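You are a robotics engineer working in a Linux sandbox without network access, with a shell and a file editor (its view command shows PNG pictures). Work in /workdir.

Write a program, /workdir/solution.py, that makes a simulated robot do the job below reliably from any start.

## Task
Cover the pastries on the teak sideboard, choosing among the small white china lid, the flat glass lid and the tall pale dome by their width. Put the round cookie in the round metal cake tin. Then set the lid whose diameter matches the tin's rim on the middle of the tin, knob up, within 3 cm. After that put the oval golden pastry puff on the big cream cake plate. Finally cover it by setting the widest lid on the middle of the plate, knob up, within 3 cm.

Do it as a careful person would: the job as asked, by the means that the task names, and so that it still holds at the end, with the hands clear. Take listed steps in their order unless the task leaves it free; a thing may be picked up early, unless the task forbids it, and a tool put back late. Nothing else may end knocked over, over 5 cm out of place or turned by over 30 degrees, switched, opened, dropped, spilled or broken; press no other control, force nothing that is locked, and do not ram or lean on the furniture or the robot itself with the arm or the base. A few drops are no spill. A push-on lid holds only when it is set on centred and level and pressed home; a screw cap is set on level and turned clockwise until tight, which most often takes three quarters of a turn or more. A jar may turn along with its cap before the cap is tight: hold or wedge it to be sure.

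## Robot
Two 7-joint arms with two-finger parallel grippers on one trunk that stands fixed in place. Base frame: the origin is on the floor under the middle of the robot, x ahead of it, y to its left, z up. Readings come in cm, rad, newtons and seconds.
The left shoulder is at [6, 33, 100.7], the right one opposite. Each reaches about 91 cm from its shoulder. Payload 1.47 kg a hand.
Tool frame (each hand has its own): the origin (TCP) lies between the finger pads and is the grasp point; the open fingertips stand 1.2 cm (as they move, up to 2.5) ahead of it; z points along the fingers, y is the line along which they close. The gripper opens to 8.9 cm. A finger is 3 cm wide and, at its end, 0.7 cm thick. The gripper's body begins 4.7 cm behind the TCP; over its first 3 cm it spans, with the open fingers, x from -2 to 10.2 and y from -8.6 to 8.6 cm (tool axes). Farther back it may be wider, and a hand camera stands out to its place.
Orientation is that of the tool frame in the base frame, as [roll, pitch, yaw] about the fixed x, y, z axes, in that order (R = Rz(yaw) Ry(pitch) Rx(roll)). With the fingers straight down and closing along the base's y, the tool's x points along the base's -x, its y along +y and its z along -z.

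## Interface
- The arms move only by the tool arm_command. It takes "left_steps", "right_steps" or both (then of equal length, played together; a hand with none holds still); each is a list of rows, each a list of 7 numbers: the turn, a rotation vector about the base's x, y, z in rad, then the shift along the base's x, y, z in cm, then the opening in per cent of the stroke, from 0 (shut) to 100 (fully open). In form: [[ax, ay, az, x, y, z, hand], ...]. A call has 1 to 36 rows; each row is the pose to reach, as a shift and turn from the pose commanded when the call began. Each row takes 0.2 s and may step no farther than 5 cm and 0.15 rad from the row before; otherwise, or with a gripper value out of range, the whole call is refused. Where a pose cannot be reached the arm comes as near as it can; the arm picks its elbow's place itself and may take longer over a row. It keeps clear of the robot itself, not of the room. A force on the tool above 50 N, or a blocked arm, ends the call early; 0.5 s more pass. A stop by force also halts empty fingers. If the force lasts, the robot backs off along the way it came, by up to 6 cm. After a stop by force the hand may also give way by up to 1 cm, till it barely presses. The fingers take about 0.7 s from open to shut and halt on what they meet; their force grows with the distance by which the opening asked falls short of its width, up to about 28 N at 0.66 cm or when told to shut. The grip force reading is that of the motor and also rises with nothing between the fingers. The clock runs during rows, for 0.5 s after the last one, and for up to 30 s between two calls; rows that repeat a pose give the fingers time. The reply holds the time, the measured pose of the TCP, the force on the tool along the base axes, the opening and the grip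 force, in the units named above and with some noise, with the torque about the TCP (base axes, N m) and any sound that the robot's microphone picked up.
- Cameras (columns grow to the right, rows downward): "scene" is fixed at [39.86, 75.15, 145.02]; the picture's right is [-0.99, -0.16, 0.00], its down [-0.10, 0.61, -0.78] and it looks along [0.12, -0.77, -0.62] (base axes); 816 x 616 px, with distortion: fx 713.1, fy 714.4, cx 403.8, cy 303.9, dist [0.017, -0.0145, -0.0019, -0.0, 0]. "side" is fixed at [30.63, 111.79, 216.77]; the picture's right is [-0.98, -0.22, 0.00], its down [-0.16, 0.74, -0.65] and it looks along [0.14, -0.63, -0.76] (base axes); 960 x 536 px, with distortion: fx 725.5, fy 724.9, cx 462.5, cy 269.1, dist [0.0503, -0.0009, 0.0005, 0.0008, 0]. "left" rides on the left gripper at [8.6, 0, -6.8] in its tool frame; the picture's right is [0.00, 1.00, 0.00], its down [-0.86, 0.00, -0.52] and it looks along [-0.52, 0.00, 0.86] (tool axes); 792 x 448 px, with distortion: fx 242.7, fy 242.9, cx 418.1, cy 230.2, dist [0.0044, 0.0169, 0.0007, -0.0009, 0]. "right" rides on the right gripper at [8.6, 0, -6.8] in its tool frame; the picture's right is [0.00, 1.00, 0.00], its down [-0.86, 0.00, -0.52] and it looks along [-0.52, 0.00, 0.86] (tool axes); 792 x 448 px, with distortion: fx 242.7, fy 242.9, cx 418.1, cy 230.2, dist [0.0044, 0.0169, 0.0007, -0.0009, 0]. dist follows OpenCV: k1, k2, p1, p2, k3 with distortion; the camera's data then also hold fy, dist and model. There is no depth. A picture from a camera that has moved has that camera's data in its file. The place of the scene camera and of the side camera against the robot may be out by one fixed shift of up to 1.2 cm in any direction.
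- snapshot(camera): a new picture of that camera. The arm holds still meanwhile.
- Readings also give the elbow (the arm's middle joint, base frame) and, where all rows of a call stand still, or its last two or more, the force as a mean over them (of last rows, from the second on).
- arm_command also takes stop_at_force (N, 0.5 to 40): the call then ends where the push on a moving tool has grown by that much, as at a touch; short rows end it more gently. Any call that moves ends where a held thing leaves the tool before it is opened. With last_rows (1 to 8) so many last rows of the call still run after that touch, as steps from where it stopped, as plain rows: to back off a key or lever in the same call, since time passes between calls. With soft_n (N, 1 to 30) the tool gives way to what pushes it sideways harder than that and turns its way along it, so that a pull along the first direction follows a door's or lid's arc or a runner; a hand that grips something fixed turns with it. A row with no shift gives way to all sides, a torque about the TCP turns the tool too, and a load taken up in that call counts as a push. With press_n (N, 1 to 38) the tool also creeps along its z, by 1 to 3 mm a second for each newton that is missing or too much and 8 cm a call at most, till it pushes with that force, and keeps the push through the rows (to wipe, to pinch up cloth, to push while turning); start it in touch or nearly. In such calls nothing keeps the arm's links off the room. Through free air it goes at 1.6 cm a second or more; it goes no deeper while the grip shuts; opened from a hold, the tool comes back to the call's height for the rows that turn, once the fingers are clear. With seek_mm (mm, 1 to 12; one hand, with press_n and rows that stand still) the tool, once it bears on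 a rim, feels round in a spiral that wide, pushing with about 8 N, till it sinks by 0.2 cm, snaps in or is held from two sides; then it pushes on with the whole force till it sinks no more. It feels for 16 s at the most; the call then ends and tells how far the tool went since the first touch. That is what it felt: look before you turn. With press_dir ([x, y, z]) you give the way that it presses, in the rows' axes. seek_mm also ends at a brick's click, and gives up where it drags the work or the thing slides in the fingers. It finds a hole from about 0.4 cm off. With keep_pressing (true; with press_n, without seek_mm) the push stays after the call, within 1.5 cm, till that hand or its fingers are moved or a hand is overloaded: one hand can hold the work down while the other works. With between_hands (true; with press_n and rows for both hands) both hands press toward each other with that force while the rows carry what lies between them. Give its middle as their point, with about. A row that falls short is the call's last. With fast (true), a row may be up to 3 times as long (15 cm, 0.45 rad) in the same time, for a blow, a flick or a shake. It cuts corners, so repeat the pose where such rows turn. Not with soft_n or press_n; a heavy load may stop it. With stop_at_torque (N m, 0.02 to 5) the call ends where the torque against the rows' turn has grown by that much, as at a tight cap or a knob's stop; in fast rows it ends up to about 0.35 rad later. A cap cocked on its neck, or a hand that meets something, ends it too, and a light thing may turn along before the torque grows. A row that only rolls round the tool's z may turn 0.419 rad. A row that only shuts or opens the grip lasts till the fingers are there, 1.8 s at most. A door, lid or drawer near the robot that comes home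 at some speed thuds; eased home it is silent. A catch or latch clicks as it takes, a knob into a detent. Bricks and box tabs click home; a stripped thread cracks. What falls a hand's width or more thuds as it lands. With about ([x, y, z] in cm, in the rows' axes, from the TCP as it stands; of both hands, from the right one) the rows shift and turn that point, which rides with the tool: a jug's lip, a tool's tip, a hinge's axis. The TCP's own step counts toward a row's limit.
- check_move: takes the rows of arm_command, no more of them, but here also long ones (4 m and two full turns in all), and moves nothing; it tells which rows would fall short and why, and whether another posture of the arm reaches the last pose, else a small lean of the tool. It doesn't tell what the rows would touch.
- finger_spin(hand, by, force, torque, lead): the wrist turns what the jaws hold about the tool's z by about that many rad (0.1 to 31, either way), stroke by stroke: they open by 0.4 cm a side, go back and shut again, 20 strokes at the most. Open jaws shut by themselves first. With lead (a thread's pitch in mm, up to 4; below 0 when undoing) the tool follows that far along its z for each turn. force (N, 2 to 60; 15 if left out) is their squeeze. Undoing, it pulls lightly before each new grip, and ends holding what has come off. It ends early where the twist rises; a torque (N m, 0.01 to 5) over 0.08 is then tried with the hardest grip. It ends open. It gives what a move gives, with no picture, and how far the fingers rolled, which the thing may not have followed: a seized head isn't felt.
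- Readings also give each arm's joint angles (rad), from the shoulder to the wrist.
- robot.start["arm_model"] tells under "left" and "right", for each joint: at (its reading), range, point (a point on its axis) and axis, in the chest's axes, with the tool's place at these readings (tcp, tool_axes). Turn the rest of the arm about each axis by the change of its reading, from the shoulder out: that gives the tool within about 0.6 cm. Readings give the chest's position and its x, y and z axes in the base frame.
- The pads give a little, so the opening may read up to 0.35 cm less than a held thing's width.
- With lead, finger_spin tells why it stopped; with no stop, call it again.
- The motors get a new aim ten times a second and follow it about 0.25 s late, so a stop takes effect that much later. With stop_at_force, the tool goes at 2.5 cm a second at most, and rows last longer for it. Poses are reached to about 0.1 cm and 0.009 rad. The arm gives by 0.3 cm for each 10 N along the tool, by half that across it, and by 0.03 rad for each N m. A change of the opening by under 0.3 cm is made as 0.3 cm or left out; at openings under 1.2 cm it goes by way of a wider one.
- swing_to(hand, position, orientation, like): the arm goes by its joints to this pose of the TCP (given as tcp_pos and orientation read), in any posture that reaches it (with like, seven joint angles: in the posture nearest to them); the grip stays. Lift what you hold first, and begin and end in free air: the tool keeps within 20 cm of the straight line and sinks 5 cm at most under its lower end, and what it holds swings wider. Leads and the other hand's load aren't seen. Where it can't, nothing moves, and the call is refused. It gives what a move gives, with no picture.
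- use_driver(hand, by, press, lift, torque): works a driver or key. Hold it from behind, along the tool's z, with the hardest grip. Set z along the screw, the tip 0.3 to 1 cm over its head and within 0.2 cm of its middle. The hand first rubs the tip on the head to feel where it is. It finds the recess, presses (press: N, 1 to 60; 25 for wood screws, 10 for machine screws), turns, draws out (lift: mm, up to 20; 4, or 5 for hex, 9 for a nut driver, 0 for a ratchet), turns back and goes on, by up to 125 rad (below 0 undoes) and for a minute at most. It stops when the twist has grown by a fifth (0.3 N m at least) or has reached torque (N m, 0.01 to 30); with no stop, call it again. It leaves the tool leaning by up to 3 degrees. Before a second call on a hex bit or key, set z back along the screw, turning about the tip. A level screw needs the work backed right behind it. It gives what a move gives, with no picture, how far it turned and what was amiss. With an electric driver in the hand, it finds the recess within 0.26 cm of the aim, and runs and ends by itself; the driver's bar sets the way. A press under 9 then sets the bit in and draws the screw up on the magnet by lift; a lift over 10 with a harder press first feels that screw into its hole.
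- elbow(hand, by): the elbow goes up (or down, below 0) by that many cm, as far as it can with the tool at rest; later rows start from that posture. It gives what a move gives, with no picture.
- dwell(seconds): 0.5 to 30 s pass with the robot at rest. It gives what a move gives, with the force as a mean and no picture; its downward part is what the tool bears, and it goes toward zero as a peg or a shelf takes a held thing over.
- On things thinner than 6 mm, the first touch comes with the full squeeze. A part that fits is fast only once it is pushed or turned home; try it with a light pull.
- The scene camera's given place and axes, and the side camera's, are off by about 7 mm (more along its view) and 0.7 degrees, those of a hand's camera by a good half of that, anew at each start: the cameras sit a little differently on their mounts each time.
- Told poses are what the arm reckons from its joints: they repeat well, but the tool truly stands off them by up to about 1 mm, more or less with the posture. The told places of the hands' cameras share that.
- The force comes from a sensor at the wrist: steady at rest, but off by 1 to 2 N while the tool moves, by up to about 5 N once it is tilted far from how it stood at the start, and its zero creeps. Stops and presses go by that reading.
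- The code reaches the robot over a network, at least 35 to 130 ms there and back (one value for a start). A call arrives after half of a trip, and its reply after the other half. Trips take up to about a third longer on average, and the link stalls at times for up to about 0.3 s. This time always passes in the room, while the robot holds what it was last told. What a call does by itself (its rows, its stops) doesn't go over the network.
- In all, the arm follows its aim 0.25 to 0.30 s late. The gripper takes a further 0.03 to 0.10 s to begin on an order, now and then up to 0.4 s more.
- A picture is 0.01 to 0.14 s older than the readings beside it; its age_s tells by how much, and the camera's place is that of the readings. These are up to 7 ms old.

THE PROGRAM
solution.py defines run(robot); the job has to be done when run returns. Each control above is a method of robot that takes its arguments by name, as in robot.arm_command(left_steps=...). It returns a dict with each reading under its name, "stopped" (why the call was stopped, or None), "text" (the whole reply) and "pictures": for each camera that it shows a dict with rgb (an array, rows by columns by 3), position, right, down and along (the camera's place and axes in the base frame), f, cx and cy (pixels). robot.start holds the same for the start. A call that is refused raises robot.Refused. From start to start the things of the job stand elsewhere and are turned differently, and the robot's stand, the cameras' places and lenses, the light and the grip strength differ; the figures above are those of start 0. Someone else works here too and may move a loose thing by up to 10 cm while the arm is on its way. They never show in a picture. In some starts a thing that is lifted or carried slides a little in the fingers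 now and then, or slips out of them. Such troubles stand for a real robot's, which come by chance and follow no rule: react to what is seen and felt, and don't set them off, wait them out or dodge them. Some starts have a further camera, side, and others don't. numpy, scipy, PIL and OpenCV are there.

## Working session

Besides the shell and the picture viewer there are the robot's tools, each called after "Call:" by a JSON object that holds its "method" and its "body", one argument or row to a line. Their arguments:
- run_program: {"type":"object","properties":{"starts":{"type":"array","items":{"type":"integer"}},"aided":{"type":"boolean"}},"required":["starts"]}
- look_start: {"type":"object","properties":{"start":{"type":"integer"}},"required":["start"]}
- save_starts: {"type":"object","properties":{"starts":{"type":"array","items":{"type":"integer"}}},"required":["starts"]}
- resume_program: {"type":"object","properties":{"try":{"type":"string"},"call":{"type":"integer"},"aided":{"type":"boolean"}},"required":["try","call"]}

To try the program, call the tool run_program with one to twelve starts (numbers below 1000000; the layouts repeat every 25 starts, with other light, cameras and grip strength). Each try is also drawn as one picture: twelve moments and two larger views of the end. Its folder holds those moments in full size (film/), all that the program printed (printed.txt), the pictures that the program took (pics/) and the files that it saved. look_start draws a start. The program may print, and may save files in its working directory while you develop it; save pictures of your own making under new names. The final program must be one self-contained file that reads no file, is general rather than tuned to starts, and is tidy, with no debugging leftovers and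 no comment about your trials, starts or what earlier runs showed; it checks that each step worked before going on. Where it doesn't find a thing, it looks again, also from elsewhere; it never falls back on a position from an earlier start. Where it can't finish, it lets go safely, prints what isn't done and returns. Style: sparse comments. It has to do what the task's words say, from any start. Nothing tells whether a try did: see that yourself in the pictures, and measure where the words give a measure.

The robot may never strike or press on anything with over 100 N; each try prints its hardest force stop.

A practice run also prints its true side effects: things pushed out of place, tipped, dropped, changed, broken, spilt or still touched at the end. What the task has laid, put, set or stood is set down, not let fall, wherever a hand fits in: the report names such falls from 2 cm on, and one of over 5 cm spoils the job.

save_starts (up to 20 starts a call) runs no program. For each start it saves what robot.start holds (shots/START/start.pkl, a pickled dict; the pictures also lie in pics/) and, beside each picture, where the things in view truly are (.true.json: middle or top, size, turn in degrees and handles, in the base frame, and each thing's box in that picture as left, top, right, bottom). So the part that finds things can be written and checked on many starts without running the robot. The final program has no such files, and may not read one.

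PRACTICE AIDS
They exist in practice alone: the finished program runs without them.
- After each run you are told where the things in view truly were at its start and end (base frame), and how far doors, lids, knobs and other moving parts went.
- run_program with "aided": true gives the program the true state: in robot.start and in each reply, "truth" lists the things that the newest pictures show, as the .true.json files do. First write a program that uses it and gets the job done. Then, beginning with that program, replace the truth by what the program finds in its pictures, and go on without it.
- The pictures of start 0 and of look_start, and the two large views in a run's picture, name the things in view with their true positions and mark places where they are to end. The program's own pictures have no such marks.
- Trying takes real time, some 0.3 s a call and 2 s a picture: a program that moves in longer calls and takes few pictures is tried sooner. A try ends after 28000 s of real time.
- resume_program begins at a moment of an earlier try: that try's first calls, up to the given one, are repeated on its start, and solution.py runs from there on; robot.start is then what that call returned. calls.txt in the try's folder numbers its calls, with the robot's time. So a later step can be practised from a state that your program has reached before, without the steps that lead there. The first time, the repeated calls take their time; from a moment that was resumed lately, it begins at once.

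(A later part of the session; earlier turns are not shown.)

Call:
{"method": "run_program", "body": {
  "starts": [1010,1012,1019,1022,1023]
}}

```text
start 1010: the program ran to its end; ended at 291 s after 198 calls; force stops 0; side effects: none; picture: runs/033_start1010/film.png
truly, at the start (base frame, cm): cashew cookie middle [28.6, -43.6, 83.4], turned 121.0 degrees; round cake tin middle [45.3, -38.2, 86.0], turned -135.0 degrees; glass pot lid middle [60.1, -51.6, 85.2], turned -135.0 degrees; curry puff middle [22.4, -50.3, 84.3], turned 108.0 degrees; cake plate middle [65.8, -23.3, 83.9], turned -135.0 degrees; cake dome middle [41.6, -61.3, 89.5], turned -135.0 degrees; china mug lid middle [70.0, -3.5, 84.5], turned -135.0 degrees; big black oven door middle [-3.1, -70.9, 103.1], turned to 0.0 degrees (shut 0.0, open 88.0); back blind slat middle [50.4, -72.6, 145.5], turned to 0.0 degrees (shut -2.0, open 70.0); back blind slat middle [55.8, -67.2, 145.5], turned to 0.0 degrees (shut -2.0, open 70.0); back blind slat middle [45.0, -78.0, 145.5], turned to 0.0 degrees (shut -2.0, open 70.0); pink towel middle [0.3, -79.5, 117.3], its own corners [[15.6, -49.3, 103.7], [-31.0, -97.5, 104.9], [-7.7, -117.0, 113.3], [37.4, -71.7, 113.0]], 69% lying open; back blind slat middle [61.2, -61.8, 145.5], turned to 0.0 degrees (shut -2.0, open 70.0)
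truly, at the end (base frame, cm): cashew cookie middle [45.1, -38.5, 83.7], turned 118.0 degrees; round cake tin middle [45.5, -37.9, 86.0], turned -135.0 degrees; glass pot lid middle [45.4, -38.5, 91.2], turned 139.0 degrees; curry puff middle [64.1, -23.7, 85.1], turned 169.0 degrees; cake plate middle [65.8, -23.3, 83.9], turned -135.0 degrees; cake dome middle [65.3, -23.5, 90.5], turned -49.0 degrees
truly, parts that move: big black oven door turns from 0 (shut) to 88 (open) degrees: 0 at the start, 0 to 0 on the way, 0 at the end; back blind slat turns from -2 (shut) to 70 (open) degrees: 0 at the start, 0 to 0 on the way, 0 at the end; back blind slat turns from -2 (shut) to 70 (open) degrees: 0 at the start, 0 to 0 on the way, 0 at the end; back blind slat turns from -2 (shut) to 70 (open) degrees: 0 at the start, 0 to 0 on the way, 0 at the end; back blind slat turns from -2 (shut) to 70 (open) degrees: 0 at the start, 0 to 0 on the way, 0 at the end; teak sideboard eighth door turns from 0 (shut) to 100 (open) degrees: 0 at the start, 0 to 0 on the way, 0 at the end

start 1012: the program ran to its end; ended at 191 s after 139 calls; force stops 0; side effects: none; picture: runs/033_start1012/film.png
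truly, at the start (base frame, cm): cashew cookie middle [55.9, -22.0, 83.4], turned -104.0 degrees; round cake tin middle [59.0, -5.0, 86.0], turned -90.0 degrees; glass pot lid middle [79.0, -4.0, 85.2], turned -90.0 degrees; curry puff middle [49.3, -25.7, 84.3], turned -80.0 degrees; cake plate middle [63.0, 20.0, 83.9], turned -90.0 degrees; cake dome middle [72.7, -24.0, 89.5], turned -90.0 degrees; china mug lid middle [52.0, 37.0, 84.5], turned -90.0 degrees
truly, at the end (base frame, cm): cashew cookie middle [59.0, -5.0, 83.7], turned -73.0 degrees; round cake tin middle [59.0, -5.0, 86.0], turned -90.0 degrees; glass pot lid middle [59.0, -5.0, 91.2], turned -102.0 degrees; cake plate middle [63.0, 20.0, 83.9], turned -90.0 degrees; cake dome middle [63.1, 20.0, 90.5], turned -89.0 degrees; big black oven door middle [48.0, -62.3, 103.1], turned to 0.0 degrees (shut 0.0, open 88.0); pink towel middle [56.4, -66.0, 117.3], its own corners [[45.9, -33.8, 103.7], [47.1, -100.9, 104.9], [77.2, -98.2, 113.3], [77.1, -34.3, 113.0]], 69% lying open; back blind slat middle [87.0, -2.8, 145.5], turned to 0.0 degrees (shut -2.0, open 70.0); back blind slat middle [87.0, 4.9, 145.5], turned to 0.0 degrees (shut -2.0, open 70.0)
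truly, parts that move: big black oven door turns from 0 (shut) to 88 (open) degrees: 0 at the start, 0 to 0 on the way, 0 at the end; back blind slat turns from -2 (shut) to 70 (open) degrees: 0 at the start, 0 to 0 on the way, 0 at the end; back blind slat turns from -2 (shut) to 70 (open) degrees: 0 at the start, 0 to 0 on the way, 0 at the end; teak sideboard eighth door turns from 0 (shut) to 100 (open) degrees: 0 at the start, 0 to 0 on the way, 0 at the end

start 1019: the program ran to its end; ended at 213 s after 150 calls; force stops 0; side effects: none; picture: runs/033_start1019/film.png
truly, at the start (base frame, cm): cashew cookie middle [65.7, -14.2, 83.4], turned 70.0 degrees; round cake tin middle [69.0, 0.0, 86.0], turned -90.0 degrees; glass pot lid middle [89.0, 1.0, 85.2], turned -90.0 degrees; curry puff middle [64.0, -25.0, 84.3], turned -90.0 degrees; cake plate middle [73.0, 25.0, 83.9], turned -90.0 degrees; cake dome middle [82.7, -19.0, 89.5], turned -90.0 degrees; big black oven door middle [58.0, -57.3, 103.1], turned to 0.0 degrees (shut 0.0, open 88.0); pink towel middle [66.4, -61.0, 117.3], its own corners [[56.3, -29.1, 103.6], [57.1, -95.9, 104.9], [87.2, -93.2, 113.3], [87.1, -29.3, 113.0]], 68% lying open; big black oven timer dial middle [56.8, -88.5, 95.4], turned to 0.0 degrees (shut 0.0, open 180.0); big black oven middle [74.4, -61.0, 101.2], turned -90.0 degrees
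truly, at the end (base frame, cm): cashew cookie middle [68.9, 0.2, 83.7], turned -178.0 degrees; round cake tin middle [69.0, 0.0, 86.0], turned -90.0 degrees; glass pot lid middle [68.9, 0.3, 91.2], turned -90.0 degrees; curry puff middle [73.0, 25.4, 85.1], turned -86.0 degrees; cake plate middle [73.0, 25.0, 83.9], turned -90.0 degrees; cake dome middle [72.7, 25.0, 90.5], turned -2.0 degrees
truly, parts that move: big black oven door turns from 0 (shut) to 88 (open) degrees: 0 at the start, 0 to 0 on the way, 0 at the end; big black oven timer dial turns from 0 (shut) to 180 (open) degrees: 0 at the start, 0 to 0 on the way, 0 at the end; teak sideboard eighth door turns from 0 (shut) to 100 (open) degrees: 0 at the start, 0 to 0 on the way, 0 at the end

start 1022: the program ran to its end; ended at 186 s after 144 calls; force stops 0; side effects: none; picture: runs/033_start1022/film.png
truly, at the start (base frame, cm): cashew cookie middle [50.1, -14.8, 83.4], turned 79.0 degrees; round cake tin middle [59.0, 0.0, 86.0], turned -90.0 degrees; glass pot lid middle [79.0, 1.0, 85.2], turned -90.0 degrees; curry puff middle [57.9, -25.0, 84.3], turned -101.0 degrees; cake plate middle [63.0, 25.0, 83.9], turned -90.0 degrees; cake dome middle [72.7, -19.0, 89.5], turned -90.0 degrees; big black oven door middle [48.0, -57.4, 103.1], turned to 0.0 degrees (shut 0.0, open 88.0)
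truly, at the end (base frame, cm): cashew cookie middle [59.0, 0.1, 83.7], turned 80.0 degrees; round cake tin middle [59.0, 0.0, 86.0], turned -90.0 degrees; glass pot lid middle [59.0, 0.1, 91.2], turned -81.0 degrees; cake plate middle [63.0, 25.0, 83.9], turned -90.0 degrees; cake dome middle [63.3, 25.1, 90.5], turned -90.0 degrees; big black oven door middle [48.0, -57.4, 103.1], turned to 0.0 degrees (shut 0.0, open 88.0); pink towel middle [56.4, -61.0, 117.3], its own corners [[45.9, -28.8, 103.7], [47.0, -95.9, 104.9], [77.2, -93.2, 113.3], [77.1, -29.3, 113.0]], 69% lying open; back blind slat middle [87.0, 2.2, 145.5], turned to 0.0 degrees (shut -2.0, open 70.0); back blind slat middle [87.0, 9.9, 145.5], turned to -0.0 degrees (shut -2.0, open 70.0)
truly, parts that move: big black oven door turns from 0 (shut) to 88 (open) degrees: 0 at the start, 0 to 0 on the way, 0 at the end; back blind slat turns from -2 (shut) to 70 (open) degrees: 0 at the start, 0 to 0 on the way, 0 at the end; back blind slat turns from -2 (shut) to 70 (open) degrees: 0 at the start, 0 to 0 on the way, -0 at the end; back blind slat turns from -2 (shut) to 70 (open) degrees: 0 at the start, 0 to 0 on the way, 0 at the end; back blind slat turns from -2 (shut) to 70 (open) degrees: 0 at the start, 0 to 0 on the way, 0 at the end; teak sideboard eighth door turns from 0 (shut) to 100 (open) degrees: 0 at the start, 0 to 0 on the way, 0 at the end; back blind slat turns from -2 (shut) to 70 (open) degrees: 0 at the start, 0 to 0 on the way, 0 at the end; back blind slat turns from -2 (shut) to 70 (open) degrees: 0 at the start, 0 to 0 on the way, 0 at the end

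start 1023: the program ran to its end; ended at 178 s after 143 calls; force stops 0; side effects: none; picture: runs/033_start1023/film.png
truly, at the start (base frame, cm): cashew cookie middle [49.4, -11.3, 83.4], turned 24.0 degrees; round cake tin middle [59.0, 5.0, 86.0], turned -90.0 degrees; glass pot lid middle [79.0, 6.0, 85.2], turned -90.0 degrees; curry puff middle [58.4, -18.5, 84.3], turned 75.0 degrees; cake plate middle [63.0, 30.0, 83.9], turned -90.0 degrees; cake dome middle [72.7, -14.0, 89.5], turned -90.0 degrees; big black oven door middle [48.0, -52.4, 103.1], turned to 0.0 degrees (shut 0.0, open 88.0)
truly, at the end (base frame, cm): cashew cookie middle [59.0, 5.1, 83.7], turned 2.0 degrees; round cake tin middle [59.0, 5.0, 86.0], turned -90.0 degrees; glass pot lid middle [58.8, 5.2, 91.2], turned -88.0 degrees; cake plate middle [63.0, 30.0, 83.9], turned -90.0 degrees; cake dome middle [63.2, 30.0, 90.5], turned -89.0 degrees; big black oven door middle [48.0, -52.4, 103.1], turned to 0.0 degrees (shut 0.0, open 88.0); pink towel middle [56.4, -56.0, 117.3], its own corners [[46.4, -24.2, 103.6], [47.1, -90.9, 104.9], [77.2, -88.2, 113.3], [77.1, -24.3, 113.0]], 68% lying open
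truly, parts that move: big black oven door turns from 0 (shut) to 88 (open) degrees: 0 at the start, 0 to 0 on the way, 0 at the end; back blind slat turns from -2 (shut) to 70 (open) degrees: 0 at the start, 0 to 0 on the way, 0 at the end; back blind slat turns from -2 (shut) to 70 (open) degrees: 0 at the start, 0 to 0 on the way, 0 at the end; teak sideboard eighth door turns from 0 (shut) to 100 (open) degrees: 0 at the start, 0 to 0 on the way, 0 at the end; back blind slat turns from -2 (shut) to 70 (open) degrees: 0 at the start, 0 to 0 on the way, 0 at the end; back blind slat turns from -2 (shut) to 70 (open) degrees: 0 at the start, 0 to 0 on the way, 0 at the end
```

```bash
cd /workdir; sed -n 420,800p solution.py
```

```text
            return rim
        contrast, own, _, around = self.probe(layer, points([(0, thing.knob[0], thing.pinch[2])], 24))
        if thing.colour == "grey":      # the knob on the glass is dark; the others show only faintly
            return 0.6 * rim + 0.4 * np.nan_to_num(ramp(contrast, 0.1, 0.6) * around - own).mean((1, 2))
        return 0.85 * rim + 0.4 * np.nan_to_num(ramp(contrast, 0.02, 0.1) * own * around).mean((1, 2))


class Body:
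    """The robot's readings, and moves that keep clear of the room."""

    def __init__(self, robot):
        self.robot, self.reading = robot, robot.start
        self.arms = {hand: Arm(robot.start, hand) for hand in HANDS}
        self.asked = {hand: min(self.gap(hand), STROKE) for hand in HANDS}
        self.things = known_things()
        self.room, self.hand = None, "left"

    def gap(self, hand):
        return self.reading[hand + "_finger_gap"]

    def squeeze(self, hand):
        return self.reading[hand + "_finger_force"]

    def joints(self, hand):
        return np.array(self.reading[hand + "_joint angles"])

    def bearing(self, hand, point):
        """Direction of a point from the shoulder: the heading at which the wrist is in mid range."""
        x, y = point[:2] - self.arms[hand].points[0, :2]
        return np.arctan2(y, x)

    def pose(self, hand):
        """The measured pose, its heading counted the way round that the wrist is wound."""
        tcp, (roll, pitch, yaw) = np.array(self.reading[hand + "_tcp_pos"]), self.reading[hand + "_orientation"]
        wound = self.bearing(hand, tcp) + self.arms[hand].side * self.joints(hand)[6]
        return np.array([*tcp, wrap(roll - np.pi), -pitch, wound + wrap(yaw - wound)])

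    def bulk(self, hand):
        middles, radii = self.arms[hand].spheres(self.arms[hand].forward(self.joints(hand)[None]), self.gap(hand))
        return middles[0], radii

    def solids(self, but=None):
        parts = [part for thing in self.things if thing.at is not None and thing is not but for part in thing.solids()]
        return np.r_[self.room.furniture, np.reshape(parts, (-1, 8))]

    def parked(self, hand):
        """Solids that stand for an arm when it is parked."""
        x, y, _ = HOMES[hand]
        return np.array([[x, y, 126, 0, 0, 16, 8, 0], [5, 1.1 * y, 118, 0, 0, 24, 14, 0]])

    def send(self, hand, rows, **guard):
        openings = np.full(len(rows), 100 * np.clip(self.asked[hand] / STROKE, 0, 1))
        self.reading = self.robot.arm_command(**{hand + "_steps": np.c_[rows, openings].tolist()}, **guard)
        return self.reading["stopped"]

    def set_gap(self, hand, gap):
        self.asked[hand] = float(gap)
        self.send(hand, np.zeros((1, 6)))

    def move(self, hand, keys, stride=3.5, **guard):
        """Go through the key poses; gives the reason if the arm stopped early."""
        here = self.pose(hand)
        poses = between(np.vstack([here, keys]), stride, 0.13)
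        most = 36 if np.ptp(poses[:, 5]) < 2 else 22     # rows a call, which must turn by less than half a circle
        for part in np.array_split(poses, -(-len(poses) // most)):
            turns = Rotation.from_matrix(tool_axes(part) @ tool_axes(here).T).as_rotvec()
            stopped = self.send(hand, np.c_[turns, part[:, :3] - here[:3]], **guard)
            here = self.pose(hand)
            if stopped:
                return stopped
            if np.abs((here - part[-1]) * [1, 1, 1, 10, 10, 10]).max() > 0.8:
                return "the arm fell short"
        return None

    def go(self, hand, keys):
        """Move through free air; if the arm is stopped, it goes back a little the way it came."""
        way = np.vstack([self.pose(hand), between(np.vstack([self.pose(hand), keys]), 3.5, 0.13)])
        stopped = self.move(hand, keys)
        if stopped:
            self.move(hand, way[np.linalg.norm(way - self.pose(hand), axis=1).argmin()::-1][:4])
            raise Stuck(stopped)

    def strain(self, hand, keys, gap, solids, lead_in=False):
        """Cost of leading the hand through key poses [path, key, pose]: closeness to solids and lack of reach.

        The shoulder's dead point is avoided too, since the elbow may leave it to either side.
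        """
        arm, keys = self.arms[hand], np.concatenate([np.tile(self.pose(hand), (len(keys), 1, 1)), keys], 1)
        skip = between(keys[:, :2], 9, 0.5).shape[1] - 1 if lead_in else 0
        frames, misses = arm.follow(self.joints(hand), between(keys, 9, 0.5))
        middles, radii = arm.spheres([part[:, skip:] for part in frames], np.reshape(gap, (-1, 1)))
        clear = np.stack([(outside(*gaps) - radii.astype(np.float32)).min(-1) for gaps in self.room.gaps(middles, solids)], -1)
        close = np.maximum(0, 3.5 - clear) ** 2
        spare = arm.reach - np.linalg.norm(frames[2][:, skip:, 5] - arm.points[0], axis=-1).max(1)
        axes = np.moveaxis(frames[3], 2, 0)
        dead = np.sqrt(np.abs(1 - (axes[0] * axes[2]).sum(-1) ** 2) + (axes[1] * axes[3]).sum(-1) ** 2).min(1)
        return (close.max(1).sum(1) + 2 * close.mean(1).sum(1) + 200 * np.maximum(0, -clear.min((1, 2))) + 600 * np.maximum(0, 0.5 - dead) ** 2
                + 10 * np.maximum(0, 1.5 - spare) ** 2 + 400 * np.maximum(0, misses[:, skip:].max(1) - 0.1) + 3 * misses.max(1))

    def travel(self, hand, goal, but=None):
        """Take the empty hand to a pose by the clearest way with two turning points."""
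        here, (middles, radii) = self.pose(hand), self.bulk(other(hand))
        keep = radii > 1.9
        solids = np.r_[self.solids(but), np.c_[middles, 0 * middles[:, :2], radii + 1, radii + 1, 0 * radii][keep][::2]]

        def keys(trials):
            shares = np.array([[1 / 3], [2 / 3]])
            vias = here + shares * (goal - here) + trials.reshape(-1, 2, 6)
            vias[..., 2] = np.maximum(vias[..., 2], TOP + 10)
            return np.concatenate([vias, np.tile(goal, (len(trials), 1, 1))], 1)

        def cost(trials):
            legs = np.diff(keys(trials), axis=1, prepend=np.tile(here, (len(trials), 1, 1)))
            rows = np.maximum(np.linalg.norm(legs[..., :3], axis=-1) / 3.5, np.linalg.norm(legs[..., 3:], axis=-1) / 0.13)
            return self.strain(hand, keys(trials), self.gap(hand), solids) + 0.3 * rows.sum(1)

        reach = np.tile([14, 14, 12, 0.1, 0.5, 0.6], 2)
        best, value = search(cost, -reach, reach, usual=0, size=64)
        if value > 2 * HOPELESS:
            raise Stuck(f"no clear way for the {hand} hand")
        self.go(hand, keys(best[None])[0])

    def park(self, hand):
        """Draw a hand back beside its shoulder, out of the other's way."""
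        home, here = HOMES[hand], self.pose(hand)
        if np.linalg.norm(here[:3] - home) < 12:
            return

        def cost(trials):
            effort = np.linalg.norm(trials[:, :3] - home, axis=1) + 3 * np.abs(trials[:, 3:] - here[3:]).sum(1)
            return self.strain(hand, trials[:, None], self.gap(hand), self.solids(), lead_in=True) + effort

        self.travel(hand, search(cost, [*home - 6, 0, -0.2, -2.8], [*home + 6, 0, 0.5, 2.8], size=48)[0])

    def take_up(self, hand):
        self.park(other(hand))
        self.hand = hand

    def watch(self, point, height):
        """Bring a hand camera to look down on a point from about this height, its picture lying along the sideboard."""
        def cost(hand, trials):
            tool, solids = tool_axes(trials), np.r_[self.solids(), self.parked(other(hand))]
            ray = point - eye_of(trials)
            aim = (ray * (tool @ [-0.28, 0, 0.96])).sum(1) / np.linalg.norm(ray, axis=1)
            view = 600 * (1 - aim) + 25 * (ray[:, :2] ** 2).sum(1) / height ** 2 + 0.2 * (ray[:, 2] + height) ** 2
            return (self.strain(hand, trials[:, None], self.gap(hand), solids, lead_in=True) + view
                    + 12 * (trials[:, 5] - self.room.heading) ** 2)

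        low, high = [*point + [-35, -25, height - 22], 0, 0, -2.5], [*point + [5, 25, height], 0, 0.9, 2.5]
        plans = {hand: search(lambda trials: cost(hand, trials), low, high, size=64, rounds=6) for hand in HANDS}
        hand = min(HANDS, key=lambda hand: plans[hand][1] + 25 * (hand != self.hand))
        self.take_up(hand)
        self.travel(hand, plans[hand][0])


def other(hand):
    return HANDS[hand == "left"]


class Sight(Body):
    """Finds the room and the things in it."""

    def __init__(self, robot):
        super().__init__(robot)
        self.cameras = [camera for camera in robot.start["pictures"] if camera not in HANDS]
        self.gains = {camera: white_balance(picture) for camera, picture in robot.start["pictures"].items()}
        self.errors = {camera: np.zeros(3) for camera in self.gains}
        self.trust, self.held = dict.fromkeys(HANDS, 0.4), None

    def view(self, camera, picture=None):
        view = View(picture or self.robot.snapshot(camera=camera)["pictures"][camera], self.gains[camera])
        if camera in HANDS:
            if self.trust[camera] < 0.85 and not self.held:
                self.align_with_fingers(camera, view)
            view.eye += tool_axes(self.pose(camera)) @ self.errors[camera]
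        else:
            view.eye += self.errors[camera]
        for hand in HANDS:
            middles, radii = self.bulk(hand)
            view.blank(middles, radii + (0.1 if hand == camera else 1))
        return view

    def align_with_fingers(self, hand, view):
        """Learn how a hand's camera sits on its mount from where it sees the fingers."""
        pose, gap, layer = self.pose(hand), self.gap(hand), view.layer("black")
        finger = across(FINGER, 0.075, 5) + [0, gap / 2, fingertip(gap)]
        points = np.r_[finger, finger * [1, -1, 1]]

        def cost(errors):
            return 0.02 * (errors ** 2).sum(1) - view.match(layer, (points - errors[:, None, None]) @ tool_axes(pose).T + pose[:3])

        error, value = search(cost, [-1.3] * 3, [1.3] * 3, size=192, rounds=7)
        if -value > self.trust[hand]:
            self.errors[hand], self.trust[hand] = error, -value

    def align_with_things(self, camera, view):
        """Learn the error of a fixed camera from the things that a hand's camera has placed."""
        layers = {thing: view.layer(thing.colour) for thing in self.things if thing.at is not None}

        def cost(errors, slack):
            shifts = np.c_[errors, np.zeros((len(errors), 4))]
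            return -sum(view.likeness(layer, thing, thing.state() - shifts, slack) for thing, layer in layers.items())

        rough, _ = search(lambda errors: cost(errors, 0.9), [-3.5] * 3, [3.5] * 3)
        self.errors[camera], _ = search(lambda errors: cost(errors, 0), rough - 1.5, rough + 1.5, size=64, rounds=5)
        view.eye += self.errors[camera]

    def find_room(self, views):
        """Match the furniture's edges; a trial gives the sideboard's middle, and its heading in degrees."""
        layers = [(view, view.layer(kind), edges) for view in views for kind, edges in LANDMARKS.items()]

        def cost(trials, spread, count):
            turns = Rotation.from_euler("z", -trials[:, 2:], degrees=True).as_matrix()[:, None]
            middles = bundle(trials[:, 0], trials[:, 1], TOP)[:, None, None]
            return -sum(len(edges) * view.match(layer, (across(edges, spread, count) - MIDDLE) @ turns + middles)
                        for view, layer, edges in layers)

        if self.room:
            best = np.array([*self.room.to_base(MIDDLE)[:2], np.degrees(self.room.heading)])
        else:
            best, _ = search(lambda trials: cost(trials, 3, 4), [35, -55, -65], [90, 55, 65], size=2048, rounds=3)
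        for spread in (1, 0.3):
            reach = spread * np.array([6, 9, 7])
            best, _ = search(lambda trials: cost(trials, spread, 10), best - reach, best + reach)
        heading = np.radians(best[2])
        self.room = Room(*best[:2] - Rotation.from_euler("z", heading).apply(MIDDLE)[:2], heading)

    def resting(self, thing, trials):
        """The states in which the thing comes to rest at these places: level, or leaning on another thing.

        The heights and leans of the trials are corrections, which count only where it may lie askew.
        """
        rests, radius = np.zeros((len(trials), 7)), thing.radius
        for under in self.things:
            if (thing.pinch and not under.lost and under not in (thing, self.held and self.held.thing)
                    and under.radius > max(4, 0.8 * radius) and (thing.at is None or under.at[2] < thing.at[2] + 0.5)):
                x, y = (under.at[:2] - trials[:, :2]).T
                away, rise = np.hypot(x, y) + 1e-6, under.seat(thing)[2] - TOP
                hollow = thing.height > 3
                pivot = (away ** 2 + radius ** 2 - under.radius ** 2) / (2 * away) if hollow else away - under.radius
                slope = np.where(pivot < 0, 0, np.minimum(rise / (radius + np.abs(pivot)), 0.8))
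                height, angle = np.where(pivot < 0, rise, radius * slope), np.arcsin(slope)
                higher = (pivot < (0.9 * radius if thing.knob else 0)) & (height > rests[:, 2])
                rests[higher] = bundle(0, 0, height, 0, angle * y / away, -angle * x / away, 0)[higher]
        states = trials + rests + [0, 0, TOP, 0, 0, 0, 0]
        level = (np.hypot(rests[:, 4], rests[:, 5]) == 0) & (not thing.tumbled())
        states[level] -= trials[level] * [0, 0, 1, 0, 1, 1, 0]
        states[:, 2] = np.maximum(states[:, 2], TOP + radius * np.sin(np.hypot(states[:, 4], states[:, 5])))
        return states

    def guesses(self, thing):
        """Trials spread over the sideboard, or round the thing's last place."""
        yaws = np.arange(4 if thing.oval else 1) * np.pi / 4
        depth, along, yaw = (part.ravel() for part in np.meshgrid(np.arange(2, 46), np.arange(88), yaws))
        trials = np.c_[self.room.to_base(bundle(depth, along, 0)), bundle(yaw, 0, 0, 1)]
        return trials if thing.lost else trials[np.linalg.norm(trials[:, :2] - thing.at[:2], axis=1) < 12]

    def fit(self, thing, views, measure=False):
        """The state in which the thing is seen best, how well, and how well it is seen at its last place."""
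        alike = [thing.colour] if thing.colour == "golden" or thing.tumbled() else ["grey", "pale"]
        rivals = [item for item in self.things if item is not thing and not item.lost and not item.floor
                  and (item.colour in alike or self.held and item is self.held.thing)]
        layers = [view.layer(thing.colour, rivals) for view in views]

        def cost(trials, slack=0):
            states = self.resting(thing, trials)
            seen = np.array([view.likeness(layer, thing, states, slack) for view, layer in zip(views, layers)])
            walls = self.room.gaps(states[:, :3] + [0, 0, thing.height], self.room.furniture[:2])
            buried = sum((upright < 0) * np.maximum(0, thing.radius - 2.5 - level) for level, upright in walls)
            return ((trials * [0, 0, 0.1, 0, 1, 1, 0]) ** 2).sum(1) + 0.1 * buried - (seen * np.abs(seen)).sum(0)

        def refined(trial):
            leaning = self.resting(thing, trial[None] + [0, 0, 0, 0, 0.01, 0, 0])[0, 4:6].any()
            reach = np.array([1.5, 1.5, 2 * leaning, 0.5 * thing.oval, 0.2 * leaning, 0.2 * leaning, 0.08 * measure])
            return search(cost, trial - reach, trial + reach, trial, size=8 * np.count_nonzero(reach) ** 2 + 16, rounds=6)

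        fits, before, doubt = [], 0, np.array([0.35, 0.35, 0, 0, 0, 0, 0])
        if thing.at is not None:
            last = thing.state() * [1, 1, 0, 1, 0, 0, 1]
            last[4:6] = 0 if thing.lost else thing.lean - self.resting(thing, last[None])[0, 4:6]
            fits, before = [refined(last)], search(cost, last - doubt, last + doubt, size=16, rounds=1)[1]
            if thing.lost and thing.tumbled():
                reach = np.array([10, 10, 1, 0, 0.4, 0.4, 0])
                fits.append(refined(search(lambda trials: cost(trials, 0.7), last - reach, last + reach, size=768)[0]))
        if thing.lost or fits[0][1] > -0.3 * len(views):
            trials = self.guesses(thing)
            rough = cost(trials, 0.45 + 0.05 * thing.radius) if len(trials) else []
            for _ in range(min(4, len(trials))):
                peak = trials[rough.argmin()]
                rough[np.linalg.norm(trials[:, :2] - peak[:2], axis=1) < 2.5] = np.inf
                fits.append(refined(peak))
        best, value = min(fits, key=lambda fit: fit[1])
        return self.resting(thing, best[None])[0], *np.sqrt(np.maximum(0, [-value, -before]))

    def find(self, thing, views, measure=False):
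        """Update where the thing lies, and if asked its width; False if it is not seen."""
        state, clearness, _ = self.fit(thing, views, measure)
        if clearness > SEEN:
            thing.settle(state)
            if measure:
                thing.width = 2 * thing.rings[0][1] * state[6]
        return clearness > SEEN

    def screened(self, thing, eyes):
        """Whether a tall thing stands between this one and each eye."""
        rays = np.linspace(eyes, thing.at + [0, 0, thing.height], 40, axis=-2)
        tall = [item.solids()[0] for item in self.things if item is not thing and item.at is not None and item.height > 3]
        return np.any([outside(*gaps).min(-1) < 0.8 for gaps in self.room.gaps(rays, np.reshape(tall, (-1, 8)))], 0)

    def look_again(self, thing, view):
        thing.lost = not (self.find(thing, [view]) or self.screened(thing, view.eye))

    def check(self, thing, views):
        """Update the place of a thing that may be half hidden, but only if it is seen better elsewhere; gives its shift."""
        (state, clearness, before), place = self.fit(thing, views), thing.at
        least, lead = (0.2, 0.1) if len(views) > 1 and thing.colour == "grey" else (0.45, 0.2)
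        if clearness > max(least, before + lead):
            thing.settle(state)
        return np.linalg.norm(thing.at - place)

    def check_others(self, thing, views):
        """Check all other things that lie in the open; gives the largest shift."""
        known, shifts = [item for item in self.things if not item.lost], [0]
        for item in known:
            hidden = any(cover.at[2] + cover.height > item.at[2] + item.height
                         and np.linalg.norm((cover.at - item.at)[:2]) < cover.radius - 2 for cover in known)
            if item is not thing and not hidden:
                shifts.append(self.check(item, views))
        return max(shifts)

    def views(self):
        return [self.view(camera) for camera in (self.hand, *self.cameras)]

    def seek(self, thing, measure=False):
        """Look for a thing over the whole sideboard, from one place after another."""
        thing.lost = True
        stations = [] if thing.at is None else [np.append(self.room.from_base(thing.at)[:2], TOP)]
        for station in stations + [MIDDLE + shift for shift in ([0, 0, 0], [0, -20, 0], [0, 25, 0], [12, -5, 0])]:
            try:
                self.watch(self.room.to_base(station), 34)
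            except Stuck:
                continue
            if self.find(thing, self.views(), measure):
                return True
        return False

    def survey(self):
        """Find the room and the things in the first pictures, then measure them from above."""
        first = {camera: self.view(camera, picture) for camera, picture in self.robot.start["pictures"].items()}
        self.find_room(first.values())
        for thing in reversed(self.things):
            self.find(thing, first.values())
        middle = np.mean([thing.at for thing in self.things if thing.floor and not thing.lost] or [self.room.to_base(MIDDLE)], 0)
        self.hand = min(HANDS, key=lambda hand: np.linalg.norm(middle - self.arms[hand].points[0]))
        self.watch(self.room.to_base(MIDDLE), 38)
        above = self.view(self.hand)
        missing = [thing for thing in reversed(self.things) if not self.find(thing, [above], measure=True)]
        for camera in self.cameras:
            self.align_with_things(camera, first[camera])
        self.find_room([above, *first.values()])
        for thing in missing:
            self.seek(thing, measure=True)


@dataclass
class Grip:
    hand: str
    thing: Thing
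    heading: float
    tilt: float
    roll: float
    shy: float          # from 0 for a deep grip to 1 for the very fingertips
    swing: float        # turn between taking and setting down
    short: float        # how far short of the middle it is set down, to spare reach
    aside: np.ndarray   # shift of the hover pose
    path: list          # shifts and tips by which the thing is drawn out

    def __post_init__(self):
        self.span = self.thing.span(self.heading)

    def pose(self, base, tip=0):
```

```bash
cd /workdir; sed -n 800,1181p solution.py
```

```text
    def pose(self, base, tip=0):
        return tipped(self.level(base, self.heading), base, np.add(self.thing.lean, tip))

    def level(self, base, heading):
        return grip_pose(self.thing, base, self.roll, self.tilt, heading, self.span, self.shy)

    def hover(self):
        return backed_off(self.pose(self.thing.at), 6, 4) + self.aside

    def drawn_out(self):
        return [self.pose(self.thing.at + shift, tip) for shift, tip in self.path]

    def shaky(self):
        by_corners = self.thing.flat() and abs(self.tilt) > 0.2
        return by_corners or self.span > 2.2 * self.thing.pinch[1] or abs(self.roll) > 0.15 or self.shy > 0.4


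class Job(Sight):
    def __init__(self, robot):
        super().__init__(robot)
        self.mishaps, self.trail = [], []
        self.undone = ["cookie into the tin", "matching lid on the tin", "puff onto the plate", "widest lid on the plate"]

    def in_place(self, thing, vessel):
        if thing.lost or vessel.lost:
            return False
        off = thing.at - vessel.seat(thing)
        room = 2.0 if thing.knob else vessel.radius - thing.radius if vessel.height > 3 else 4.0
        return np.hypot(*off[:2]) < room and abs(off[2]) < 1 and np.hypot(*thing.lean) < 0.15

    def arch(self, thing, start, goal):
        """Heights over the straight way, at the SHARES, at which the thing clears what is beneath even if it slides in the fingers."""
        if goal[2] == TOP:
            return 1.2 * SHARES
        solids = self.solids(thing)[len(FURNITURE):] * [1, 1, 1, 1, 1, 1, 1, 0]
        points = np.linspace(start, goal + 0 * start, 41, axis=-2)
        beneath = np.stack([level < thing.radius + 1.5 for level, _ in self.room.gaps(points, solids)], -1)
        ground = np.where(beneath, solids[:, 2] + solids[:, 5], TOP + 0.8).max(-1)
        steps = maximum_filter1d(ground, 11, mode="nearest") - points[..., 2]
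        clearance = (2.6 if thing.knob else 1.6) + thing.radius * np.sin(np.hypot(*thing.lean))
        return np.concatenate([steps[..., ::5], ground[..., -1:] - goal[2]], -1) + clearance

    def way_out(self, thing, goal):
        """Shifts of the thing's base, and how it is tipped there, by which it is drawn out from what hems it in.

        A lid under the blind cannot be lifted far, so its near edge is raised to pass over the plate's rim.
        """
        solids, raised, start = self.solids(thing), 1.05 * UP[:3], thing.at + 2.6 * UP[:3]
        if goal[2] == TOP:
            return [(0 * raised if thing.knob else raised, 0)]

        def under_blind(places):
            return self.room.from_base(places)[..., 0] + thing.radius - FURNITURE[0, 0]

        roofed = thing.height < 3 and under_blind(start) > 0
        fixed = np.arange(len(solids)) < len(FURNITURE)
        bottoms, tops = solids[:, 2] - solids[:, 5], solids[:, 2] + solids[:, 5]
        beside = (tops > start[2] - (0.6 if roofed else 2.4)) & (bottoms < start[2] + thing.height)
        above = fixed & (bottoms < start[2] + thing.height + 10)
        if any(level < thing.radius - 1 for level, _ in self.room.gaps(thing.at, solids[beside & ~fixed])):
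            return [(raised, 0), (start - thing.at, 0)]

        def places(trials):
            return start + bundle(trials[..., ::2], trials[..., 1::2], 0)

        def cost(trials):
            stops = np.concatenate([places(0 * trials[:, :2]), places(trials), np.tile(goal, (len(trials), 1, 1))], 1)
            points = np.linspace(stops[:, 1:], stops[:, :-1], 10, endpoint=False, axis=2)
            gaps = np.stack([level for level, _ in self.room.gaps(points, solids)], -1) - thing.radius
            close = np.maximum(0, 2.5 - gaps) ** 2 + 10 * np.maximum(0, 0.5 - gaps)
            tight = close[:, :2][..., beside].reshape(len(trials), 20, -1)
            cramped = (np.maximum(0, [[6], [14]] - (gaps[:, :2, 0][..., above] + thing.radius)) * [[0.6], [0.25]]) ** 2
            brink = np.maximum(0, thing.radius + 5 - self.room.from_base(stops[:, 1:3])[..., 0]) ** 2
            return ((tight.max(1) + tight.mean(1)).sum(1) + 3 * close[:, 1, 0][:, above].sum(1) + cramped.sum((1, 2))
                    + close[:, 2][..., above].max(1).sum(1) + 0.4 * self.arch(thing, stops[:, 2], goal).mean(1)
                    + 0.5 * brink.sum(1) + 0.15 * np.linalg.norm(np.diff(stops[:, :3], axis=1), axis=-1).sum(1))

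        stops = places(search(cost, [-5, -5, -18, -18], [5, 5, 18, 18], usual=0, size=256, rounds=6)[0])
        tips = roofed * np.clip(0.22 - 0.04 * under_blind(stops), 0, 0.3)
        shifts = stops - thing.at + np.outer(thing.radius * np.sin(tips), UP[:3])
        return [(raised, 0), *zip(shifts, np.outer(tips, self.room.turn[:2, 1])), (shifts[-1], 0)]

    def way_over(self, grip, pose, start, goal):
        """From a pose that holds the thing at `start`: the poses along its arch, on the goal, and drawn back."""
        toward = (self.arms[grip.hand].points[0] - goal) * [1, 1, 0]
        down = grip.level(goal + np.multiply.outer(grip.short, toward / np.linalg.norm(toward)), grip.heading + grip.swing)
        way = [pose + share * (down - pose) + rise * UP for share, rise in zip(SHARES, self.arch(grip.thing, start, goal))]
        return [*way, down, backed_off(down, 5, 5)]

    def plan_grip(self, hand, thing, goal, path, size):
        """The best way for this hand to take the thing and to set it down, with its cost."""
        solids = np.r_[self.solids(thing), self.parked(other(hand))]
        easy, here = self.bearing(hand, thing.at), self.pose(hand)
        tilts, roll, liking = ((0, 1.35), 0, 0.8) if thing.knob else ((-0.65, 1.0), 0.25, 0)
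        if thing.flat():
            tilts, roll = (-0.5, 0.5), 0

        def grips(trials):
            return Grip(hand, thing, *trials.T[:6], bundle(*trials.T[6:], 0, 0, 0, 0), path)

        def cost(trials):
            grip = grips(trials)
            keys = [grip.hover(), grip.pose(thing.at), *grip.drawn_out()]
            keys += self.way_over(grip, keys[-1], thing.at + path[-1][0], goal)
            length, width = thing.pinch[:2]
            slant = (length ** 2 - width ** 2) * np.sin(2 * (grip.heading - thing.yaw)) * 2 / grip.span ** 2
            unease = ((8 if thing.knob else 20 if roll else 200) * (grip.tilt - liking) ** 2 + 300 * grip.roll ** 2 + np.abs(grip.swing)
                      + 6 * grip.short ** 2 + 0.15 * (grip.aside ** 2).sum(-1) + np.abs(grip.heading - here[5])
                      + 100 * slant ** 2 + 8 * (grip.span - 2 * width) + 20 * grip.shy + 8 * self.screened(thing, eye_of(keys[0])))
            return self.strain(hand, np.stack(keys, 1), thing.opening(grip.heading), solids, lead_in=True) + unease

        best, value = search(cost, [easy - 3, tilts[0], -roll, 0, -1.7, 0, -5, -5],
                             [easy + 3, tilts[1], roll, bool(thing.knob), 1.7, thing.leeway(), 5, 5],
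                             [easy if thing.knob else np.nan, np.nan, np.nan, 0, self.bearing(hand, goal) - easy, 0, 0, 0], size, rounds=6)
        return grips(best), value

    def choose_grip(self, thing, goal):
        """Plan for the hand at work; search harder, and for the other hand, while no good plan is found."""
        plans, path = [], self.way_out(thing, goal)
        for hand, size, good in ((self.hand, 96, 25), (other(self.hand), 96, 40), (self.hand, 400, 60), (other(self.hand), 400, 0)):
            grip, value = self.plan_grip(hand, thing, goal, path, size)
            plans.append((value + 12 * (hand != self.hand) + 20 * self.mishaps.count((hand, thing)), value, grip))
            rank, value, grip = min(plans, key=lambda plan: plan[0])
            if rank < good:
                break
        return grip, value

    def clearing(self, thing):
        """The most open spot nearby to which the thing could slide."""
        solids, shares = self.solids(thing), np.linspace(0, 1, 8)[:, None]
        standing = (solids[:, 2] - solids[:, 5] < thing.at[2] + thing.height) & (solids[:, 2] + solids[:, 5] > thing.at[2] + 0.5)

        def crowding(trials):
            places = thing.at + shares * bundle(*trials.T, 0)[:, None]
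            gaps = np.stack([level for level, _ in self.room.gaps(places, solids)], -1)
            scrape = np.maximum(0, np.minimum(gaps[:, 0], thing.radius + 1) - gaps.min(1))[:, standing]
            brink = np.maximum(0, thing.radius + 3.5 - self.room.from_base(places[:, -1])[:, 0])
            return ((np.maximum(0, thing.radius + 8 - gaps[:, -1]) ** 2).sum(1) + 100 * (scrape.sum(1) + brink)
                    + np.linalg.norm(trials, axis=1))

        return np.append(thing.at[:2] + search(crowding, [-12, -12], [12, 12])[0], TOP)

    def draw_out(self, thing, goal):
        """Slide a pastry that the fingers cannot get round to the goal, with shut fingertips on its top."""
        solids, shift, spot = self.solids(thing), (goal - thing.at) * [1, 1, 0], thing.at + [0, 0, thing.height]

        def poses(trials):
            touch = backed_off(bundle(*spot, 0, *trials.T), fingertip(0), 1.5 * np.abs(np.sin(trials[:, :1])))
            touch[:, :2] += (1.5 * np.sign(trials[:, 0]) * np.cos(trials[:, 0]))[:, None] * bundle(np.cos(trials[:, 1]), np.sin(trials[:, 1]))
            end = touch + np.r_[shift, 0, 0, 0]
            return np.stack([backed_off(touch, 3, 4), touch + 2.5 * UP, touch, end, backed_off(end, 3, 5)], 1)

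        plans = {hand: search(lambda trials: self.strain(hand, poses(trials), 0, np.r_[solids, self.parked(other(hand))], True),
                              [0, -3], [1.1, 3], size=48) for hand in HANDS}
        hand = min(HANDS, key=lambda hand: plans[hand][1] + 15 * (hand != self.hand))
        if plans[hand][1] > HOPELESS:
            raise Stuck(f"the {thing.name} is out of reach")
        hover, above, touch, end, clear = poses(plans[hand][0][None])[0]
        self.take_up(hand)
        self.asked[hand] = 0
        self.travel(hand, hover)
        if self.move(hand, [above, touch - UP], stride=0.4, stop_at_force=3) and self.pose(hand)[2] < touch[2] + 2:
            self.move(hand, self.pose(hand) + end - touch, stride=0.6, press_n=3, press_dir=[0, 0, -1])
            thing.at = goal
        self.move(hand, [self.pose(hand) + 2 * UP, backed_off(self.pose(hand), 3, 5)])

    def approach(self, grip):
        """Bring the open fingers round the thing, looking at each stage; False if anything there has moved."""
        hand, thing = grip.hand, grip.thing
        place, yaw = thing.at, thing.yaw
        self.take_up(hand)
        self.asked[hand] = float(thing.opening(grip.heading))
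        self.travel(hand, grip.hover())
        views = self.views()
        self.look_again(thing, views[0])

        def undisturbed(leeway):
            turned = thing.oval and abs(wrap(2 * (thing.yaw - yaw))) > 0.6
            return not thing.lost and not turned and np.linalg.norm(thing.at - place) < leeway

        if self.check_others(thing, views) > 1 or not undisturbed(1.2):
            return False
        clear = not self.move(hand, backed_off(grip.pose(thing.at), 2, 1), stop_at_force=8)
        self.look_again(thing, self.view(hand))
        if clear and undisturbed(1.5):
            place, clear = thing.at, self.settle(grip)
            views = self.views()
            self.check_others(thing, views)
            if self.check(thing, views[:1]) < 0.7 and clear:
                thing.at = place
                return True
        if not clear:
            self.mishaps.append((hand, thing))
        self.move(hand, backed_off(self.pose(hand), 4, 4))
        return False

    def settle(self, grip):
        """Lower the fingers round the thing; for a flat one, so far that they rest on the top once they are closed."""
        hand, thing = grip.hand, grip.thing
        pose = grip.pose(thing.at)
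        if not thing.flat():
            self.move(hand, [backed_off(pose, 2, 1), pose], stride=0.5, stop_at_force=5)
            return np.linalg.norm((self.pose(hand) - pose)[:3]) < 0.4
        growth = fingertip(grip.span) - fingertip(self.gap(hand))
        self.move(hand, [backed_off(pose, 2, 1), pose + 0.8 * UP], stride=0.5, stop_at_force=5)
        self.move(hand, pose - 0.7 * UP, stride=0.2, stop_at_force=3)
        touch = self.pose(hand)
        return touch[2] < pose[2] - growth + 0.45 and not self.move(hand, touch + (growth - 0.14) * UP)

    def holds(self, grip):
        return 1.1 * grip.thing.pinch[1] < self.gap(grip.hand) < grip.span + 0.8 and self.squeeze(grip.hand) > 1.6

    def pinch(self, grip):
        """Close on a brittle pastry until it is held with 5 to 10 N; the jaws make a fine step only with a run-up."""
        gap = grip.span + 0.05
        while gap > 1.1 * grip.thing.pinch[1]:
            self.set_gap(grip.hand, gap)
            force = self.squeeze(grip.hand)
            if force > 5:
                return
            if force > 1.6:
                self.set_gap(grip.hand, gap + 1)
            gap -= (7.5 - force) / 30 if force > 1.6 else JAW_STEP

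    def carry(self, grip, keys, stride):
        stopped = self.move(grip.hand, keys, stride=stride)
        if self.holds(grip) and self.squeeze(grip.hand) < 3:
            self.set_gap(grip.hand, self.asked[grip.hand] - JAW_STEP)
        if not self.holds(grip):
            raise Stuck(f"the {grip.thing.name} slipped out")
        if stopped:
            raise Stuck(stopped)
        grip.thing.at = self.held_at(grip)
        self.trail += keys

    def lift(self, grip):
        self.held, self.trail = grip, [self.pose(grip.hand)]
        if grip.thing.knob:
            self.set_gap(grip.hand, 0)
        else:
            self.pinch(grip)
        if not self.holds(grip):
            raise Stuck(f"the fingers missed the {grip.thing.name}")
        keys = grip.drawn_out()
        self.carry(grip, keys[:1], 0.5)
        self.carry(grip, keys, 1.5)

    def cross(self, grip, goal):
        """Carry the held thing to just over the goal, turning as suits best now; gives the height for setting it down."""
        solids, pose, start = self.solids(grip.thing), self.pose(grip.hand), self.held_at(grip)
        turned = pose[5] - grip.heading

        def cost(trials):
            grip.swing, grip.short = trials.T
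            keys = np.stack(self.way_over(grip, pose, start, goal), 1)
            return self.strain(grip.hand, keys, grip.span + 1, solids) + np.abs(grip.swing - turned) + 6 * grip.short ** 2

        (grip.swing, grip.short), value = search(cost, [turned - 1.7, 0], [turned + 1.7, grip.thing.leeway()], size=32)
        if value > HOPELESS:
            raise Stuck(f"the place for the {grip.thing.name} is out of reach")
        *way, down, _ = self.way_over(grip, pose, start, goal)
        self.carry(grip, way, 3)
        return down[2]

    def deliver(self, grip, vessel):
        for _ in range(4):
            level = self.cross(grip, vessel.seat(grip.thing))
            if self.check(vessel, self.views()) < 0.8 and self.lower(grip, level):
                return
        vessel.lost = True
        raise Stuck(f"the {grip.thing.name} does not come to rest on the {vessel.name}")

    def lower(self, grip, level):
        """Go down until the held thing is borne; False if that is not felt with the hand at about this level.

        With a flat thing the hand stops just short, since fingertips that land tighten their grip.
        """
        hand, flat, (force, creep) = grip.hand, grip.thing.flat(), (4.5, 0.2) if grip.thing.knob else (2, 0.07)
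        for height, stride, push in ((1.8, 0.5, force + 2.5), (0.45, 2.5 * creep, force + 0.5), (0.25 if flat else -1, creep, force)):
            pose = self.pose(hand)
            touched = self.move(hand, pose + (level + height - pose[2]) * UP, stride=stride, stop_at_force=push)
            if not self.holds(grip):
                return True
        return (touched or flat) and self.pose(hand)[2] < level + 1.6

    def release(self):
        grip, self.held = self.held, None
        hand, thing = grip.hand, grip.thing
        thing.yaw += self.pose(hand)[5] - grip.heading
        thing.at, thing.lean, thing.lost, thing.fell = self.held_at(grip), (0, 0), True, not self.holds(grip)
        self.set_gap(hand, max(self.gap(hand), 2 * thing.pinch[1]) + (2.0 if thing.knob else 1.0))
        pose = self.pose(hand)
        self.move(hand, [backed_off(pose, 2, 1), backed_off(pose, 5, 5)])

    def held_at(self, grip):
        pose = self.pose(grip.hand)
        return pose[:3] - grip_pose(grip.thing, np.zeros(3), *pose[3:], grip.span, grip.shy)[:3]

    def put_back(self):
        """After a mishap: take what is still held back along its way, and set it down where it was."""
        grip = self.held
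        if self.holds(grip):
            self.move(grip.hand, [*self.trail[:0:-1], self.trail[0] + 1.8 * UP], stride=1.5)
            self.lower(grip, self.trail[0][2])
        self.release()

    def try_once(self, thing, vessel):
        """Carry the thing to the vessel or, if it cannot be held well where it lies, only into the open."""
        goal, direct, solids = vessel.seat(thing), True, self.solids(thing)
        grip, cost = self.choose_grip(thing, goal)
        if (cost > HOPELESS or grip.shaky()) and thing.at[2] < TOP + 1.5:
            spot = self.clearing(thing)
            if np.linalg.norm(spot - thing.at) > 2:
                shifting, shifting_cost = self.choose_grip(thing, spot)
                if cost > HOPELESS or shifting_cost < cost + 30:
                    goal, direct, grip, cost = spot, False, shifting, shifting_cost
        if cost > HOPELESS:
            if direct or thing.knob:
                raise Stuck(f"the {thing.name} is out of reach")
            self.draw_out(thing, goal)
        elif self.approach(grip):
            if np.abs(self.solids(thing) - solids).max() > 1:
                grip.path = self.way_out(thing, goal)
            self.lift(grip)
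            if direct:
                self.deliver(grip, vessel)
            else:
                self.lower(grip, self.cross(grip, goal))
            self.release()

    def bring(self, thing, vessel):
        """Put the thing in or on the vessel, and see that it is there. If it fell there, it is set down anew."""
        for tries_left in range(11, -1, -1):
            for item in (vessel, thing):
                if item.lost and not self.seek(item):
                    raise Stuck(f"the {item.name} is nowhere to be seen")
            if self.in_place(thing, vessel) and not (thing.fell and tries_left > 3):
                return
            if not tries_left:
                raise Stuck(f"the {thing.name} could not be brought to the {vessel.name}")
            try:
                self.try_once(thing, vessel)
            except Stuck as trouble:
                print(f"Trying again: {trouble}")
                self.mishaps.append((self.hand, thing))
                if self.held:
                    self.put_back()
                else:
                    self.seek(thing)
            views = self.views()
            thing.lost = not self.find(thing, views)
            self.check_others(thing, views)

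    def do(self):
        self.survey()
        cookie, puff, tin, plate, *lids = self.things
        lids = [lid for lid in lids if lid.width]
        if len(lids) < 2 or not tin.width:
            raise Stuck("the tin and the lids could not be measured")
        fitting, widest = min(lids, key=lambda lid: abs(lid.width - tin.width)), max(lids, key=lambda lid: lid.width)
        if fitting is widest or abs(fitting.width - tin.width) > 2:
            raise Stuck("no lid of the tin's width is to be seen")
        steps = [(cookie, tin), (fitting, tin), (puff, plate), (widest, plate)]
        for thing, vessel in steps:
            self.bring(thing, vessel)
            self.undone.pop(0)
        self.undone = ["the last check of both lids"]
        self.watch(self.room.to_base(MIDDLE), 38)
        views = self.views()
        for lid, vessel in steps[1::2]:
            lid.lost = not self.find(lid, views)
            self.bring(lid, vessel)


def run(robot):
    job = Job(robot)
    try:
        job.do()
    except (Stuck, robot.Refused) as trouble:
        if job.held:
            job.put_back()
        print(f"Stopped: {trouble}. Not done: {'; '.join(job.undone)}.")
```

```bash
cd /workdir; for r in runs/033_*; do echo "== $r"; cat $r/printed.txt; done; cat runs/033_start1010/calls.txt | cut -c1-150 | sed -n 1,200p | awk 'NR%1==0' | grep -v snapshot | head -130
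```

```text
== runs/033_start1010
== runs/033_start1012
== runs/033_start1019
== runs/033_start1022
== runs/033_start1023
1 7.7 s arm_command
2 12.3 s arm_command
4 22.7 s arm_command
8 28.2 s arm_command
10 29.8 s arm_command
14 40.8 s arm_command
18 46.6 s arm_command
20 48.6 s arm_command
21 50.8 s arm_command
22 51.7 s arm_command
26 55.1 s arm_command
27 56.2 s arm_command
28 57.5 s arm_command
29 58.6 s arm_command
30 61.4 s arm_command
31 62.5 s arm_command
32 64.8 s arm_command
33 66.3 s arm_command
34 67.4 s arm_command
35 68.6 s arm_command
39 73.2 s arm_command
43 78.0 s arm_command
45 80.1 s arm_command
46 82.2 s arm_command
47 83.1 s arm_command
51 87.0 s arm_command
52 88.0 s arm_command
53 89.3 s arm_command
54 91.0 s arm_command
55 94.0 s arm_command
59 97.7 s arm_command
60 100.0 s arm_command
61 101.3 s arm_command
62 102.4 s arm_command
63 103.6 s arm_command
67 112.5 s arm_command
71 117.5 s arm_command
73 119.8 s arm_command
77 123.5 s arm_command
78 125.2 s arm_command
79 126.1 s arm_command
80 129.7 s arm_command
81 130.8 s arm_command
82 132.1 s arm_command
83 134.0 s arm_command
84 135.3 s arm_command
85 136.8 s arm_command
89 142.4 s arm_command
93 147.9 s arm_command
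95 150.2 s arm_command
99 152.9 s arm_command
100 154.4 s arm_command
101 158.0 s arm_command
102 162.6 s arm_command
106 164.6 s arm_command
107 165.9 s arm_command
108 167.6 s arm_command
109 168.7 s arm_command
110 169.9 s arm_command
114 182.1 s arm_command
118 187.3 s arm_command
120 189.6 s arm_command
124 192.2 s arm_command
125 193.3 s arm_command
126 194.3 s arm_command
127 195.4 s arm_command
128 196.5 s arm_command
129 198.2 s arm_command
130 199.2 s arm_command
131 200.2 s arm_command
132 202.9 s arm_command
133 204.0 s arm_command
134 206.3 s arm_command
135 208.5 s arm_command
136 209.6 s arm_command
137 211.1 s arm_command
141 218.2 s arm_command
145 223.2 s arm_command
147 225.5 s arm_command
151 228.2 s arm_command
152 229.2 s arm_command
153 230.3 s arm_command
154 231.4 s arm_command
155 233.0 s arm_command
156 234.1 s arm_command
157 236.0 s arm_command
158 241.2 s arm_command
162 243.0 s arm_command
163 245.2 s arm_command
164 248.2 s arm_command
165 249.3 s arm_command
166 250.6 s arm_command
170 257.5 s arm_command
174 262.2 s arm_command
176 264.5 s arm_command
180 267.3 s arm_command
181 268.6 s arm_command
182 271.3 s arm_command
183 276.6 s arm_command
187 279.6 s arm_command
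188 280.9 s arm_command
189 282.6 s arm_command
190 284.1 s arm_command
191 285.4 s arm_command
195 290.3 s arm_command
```

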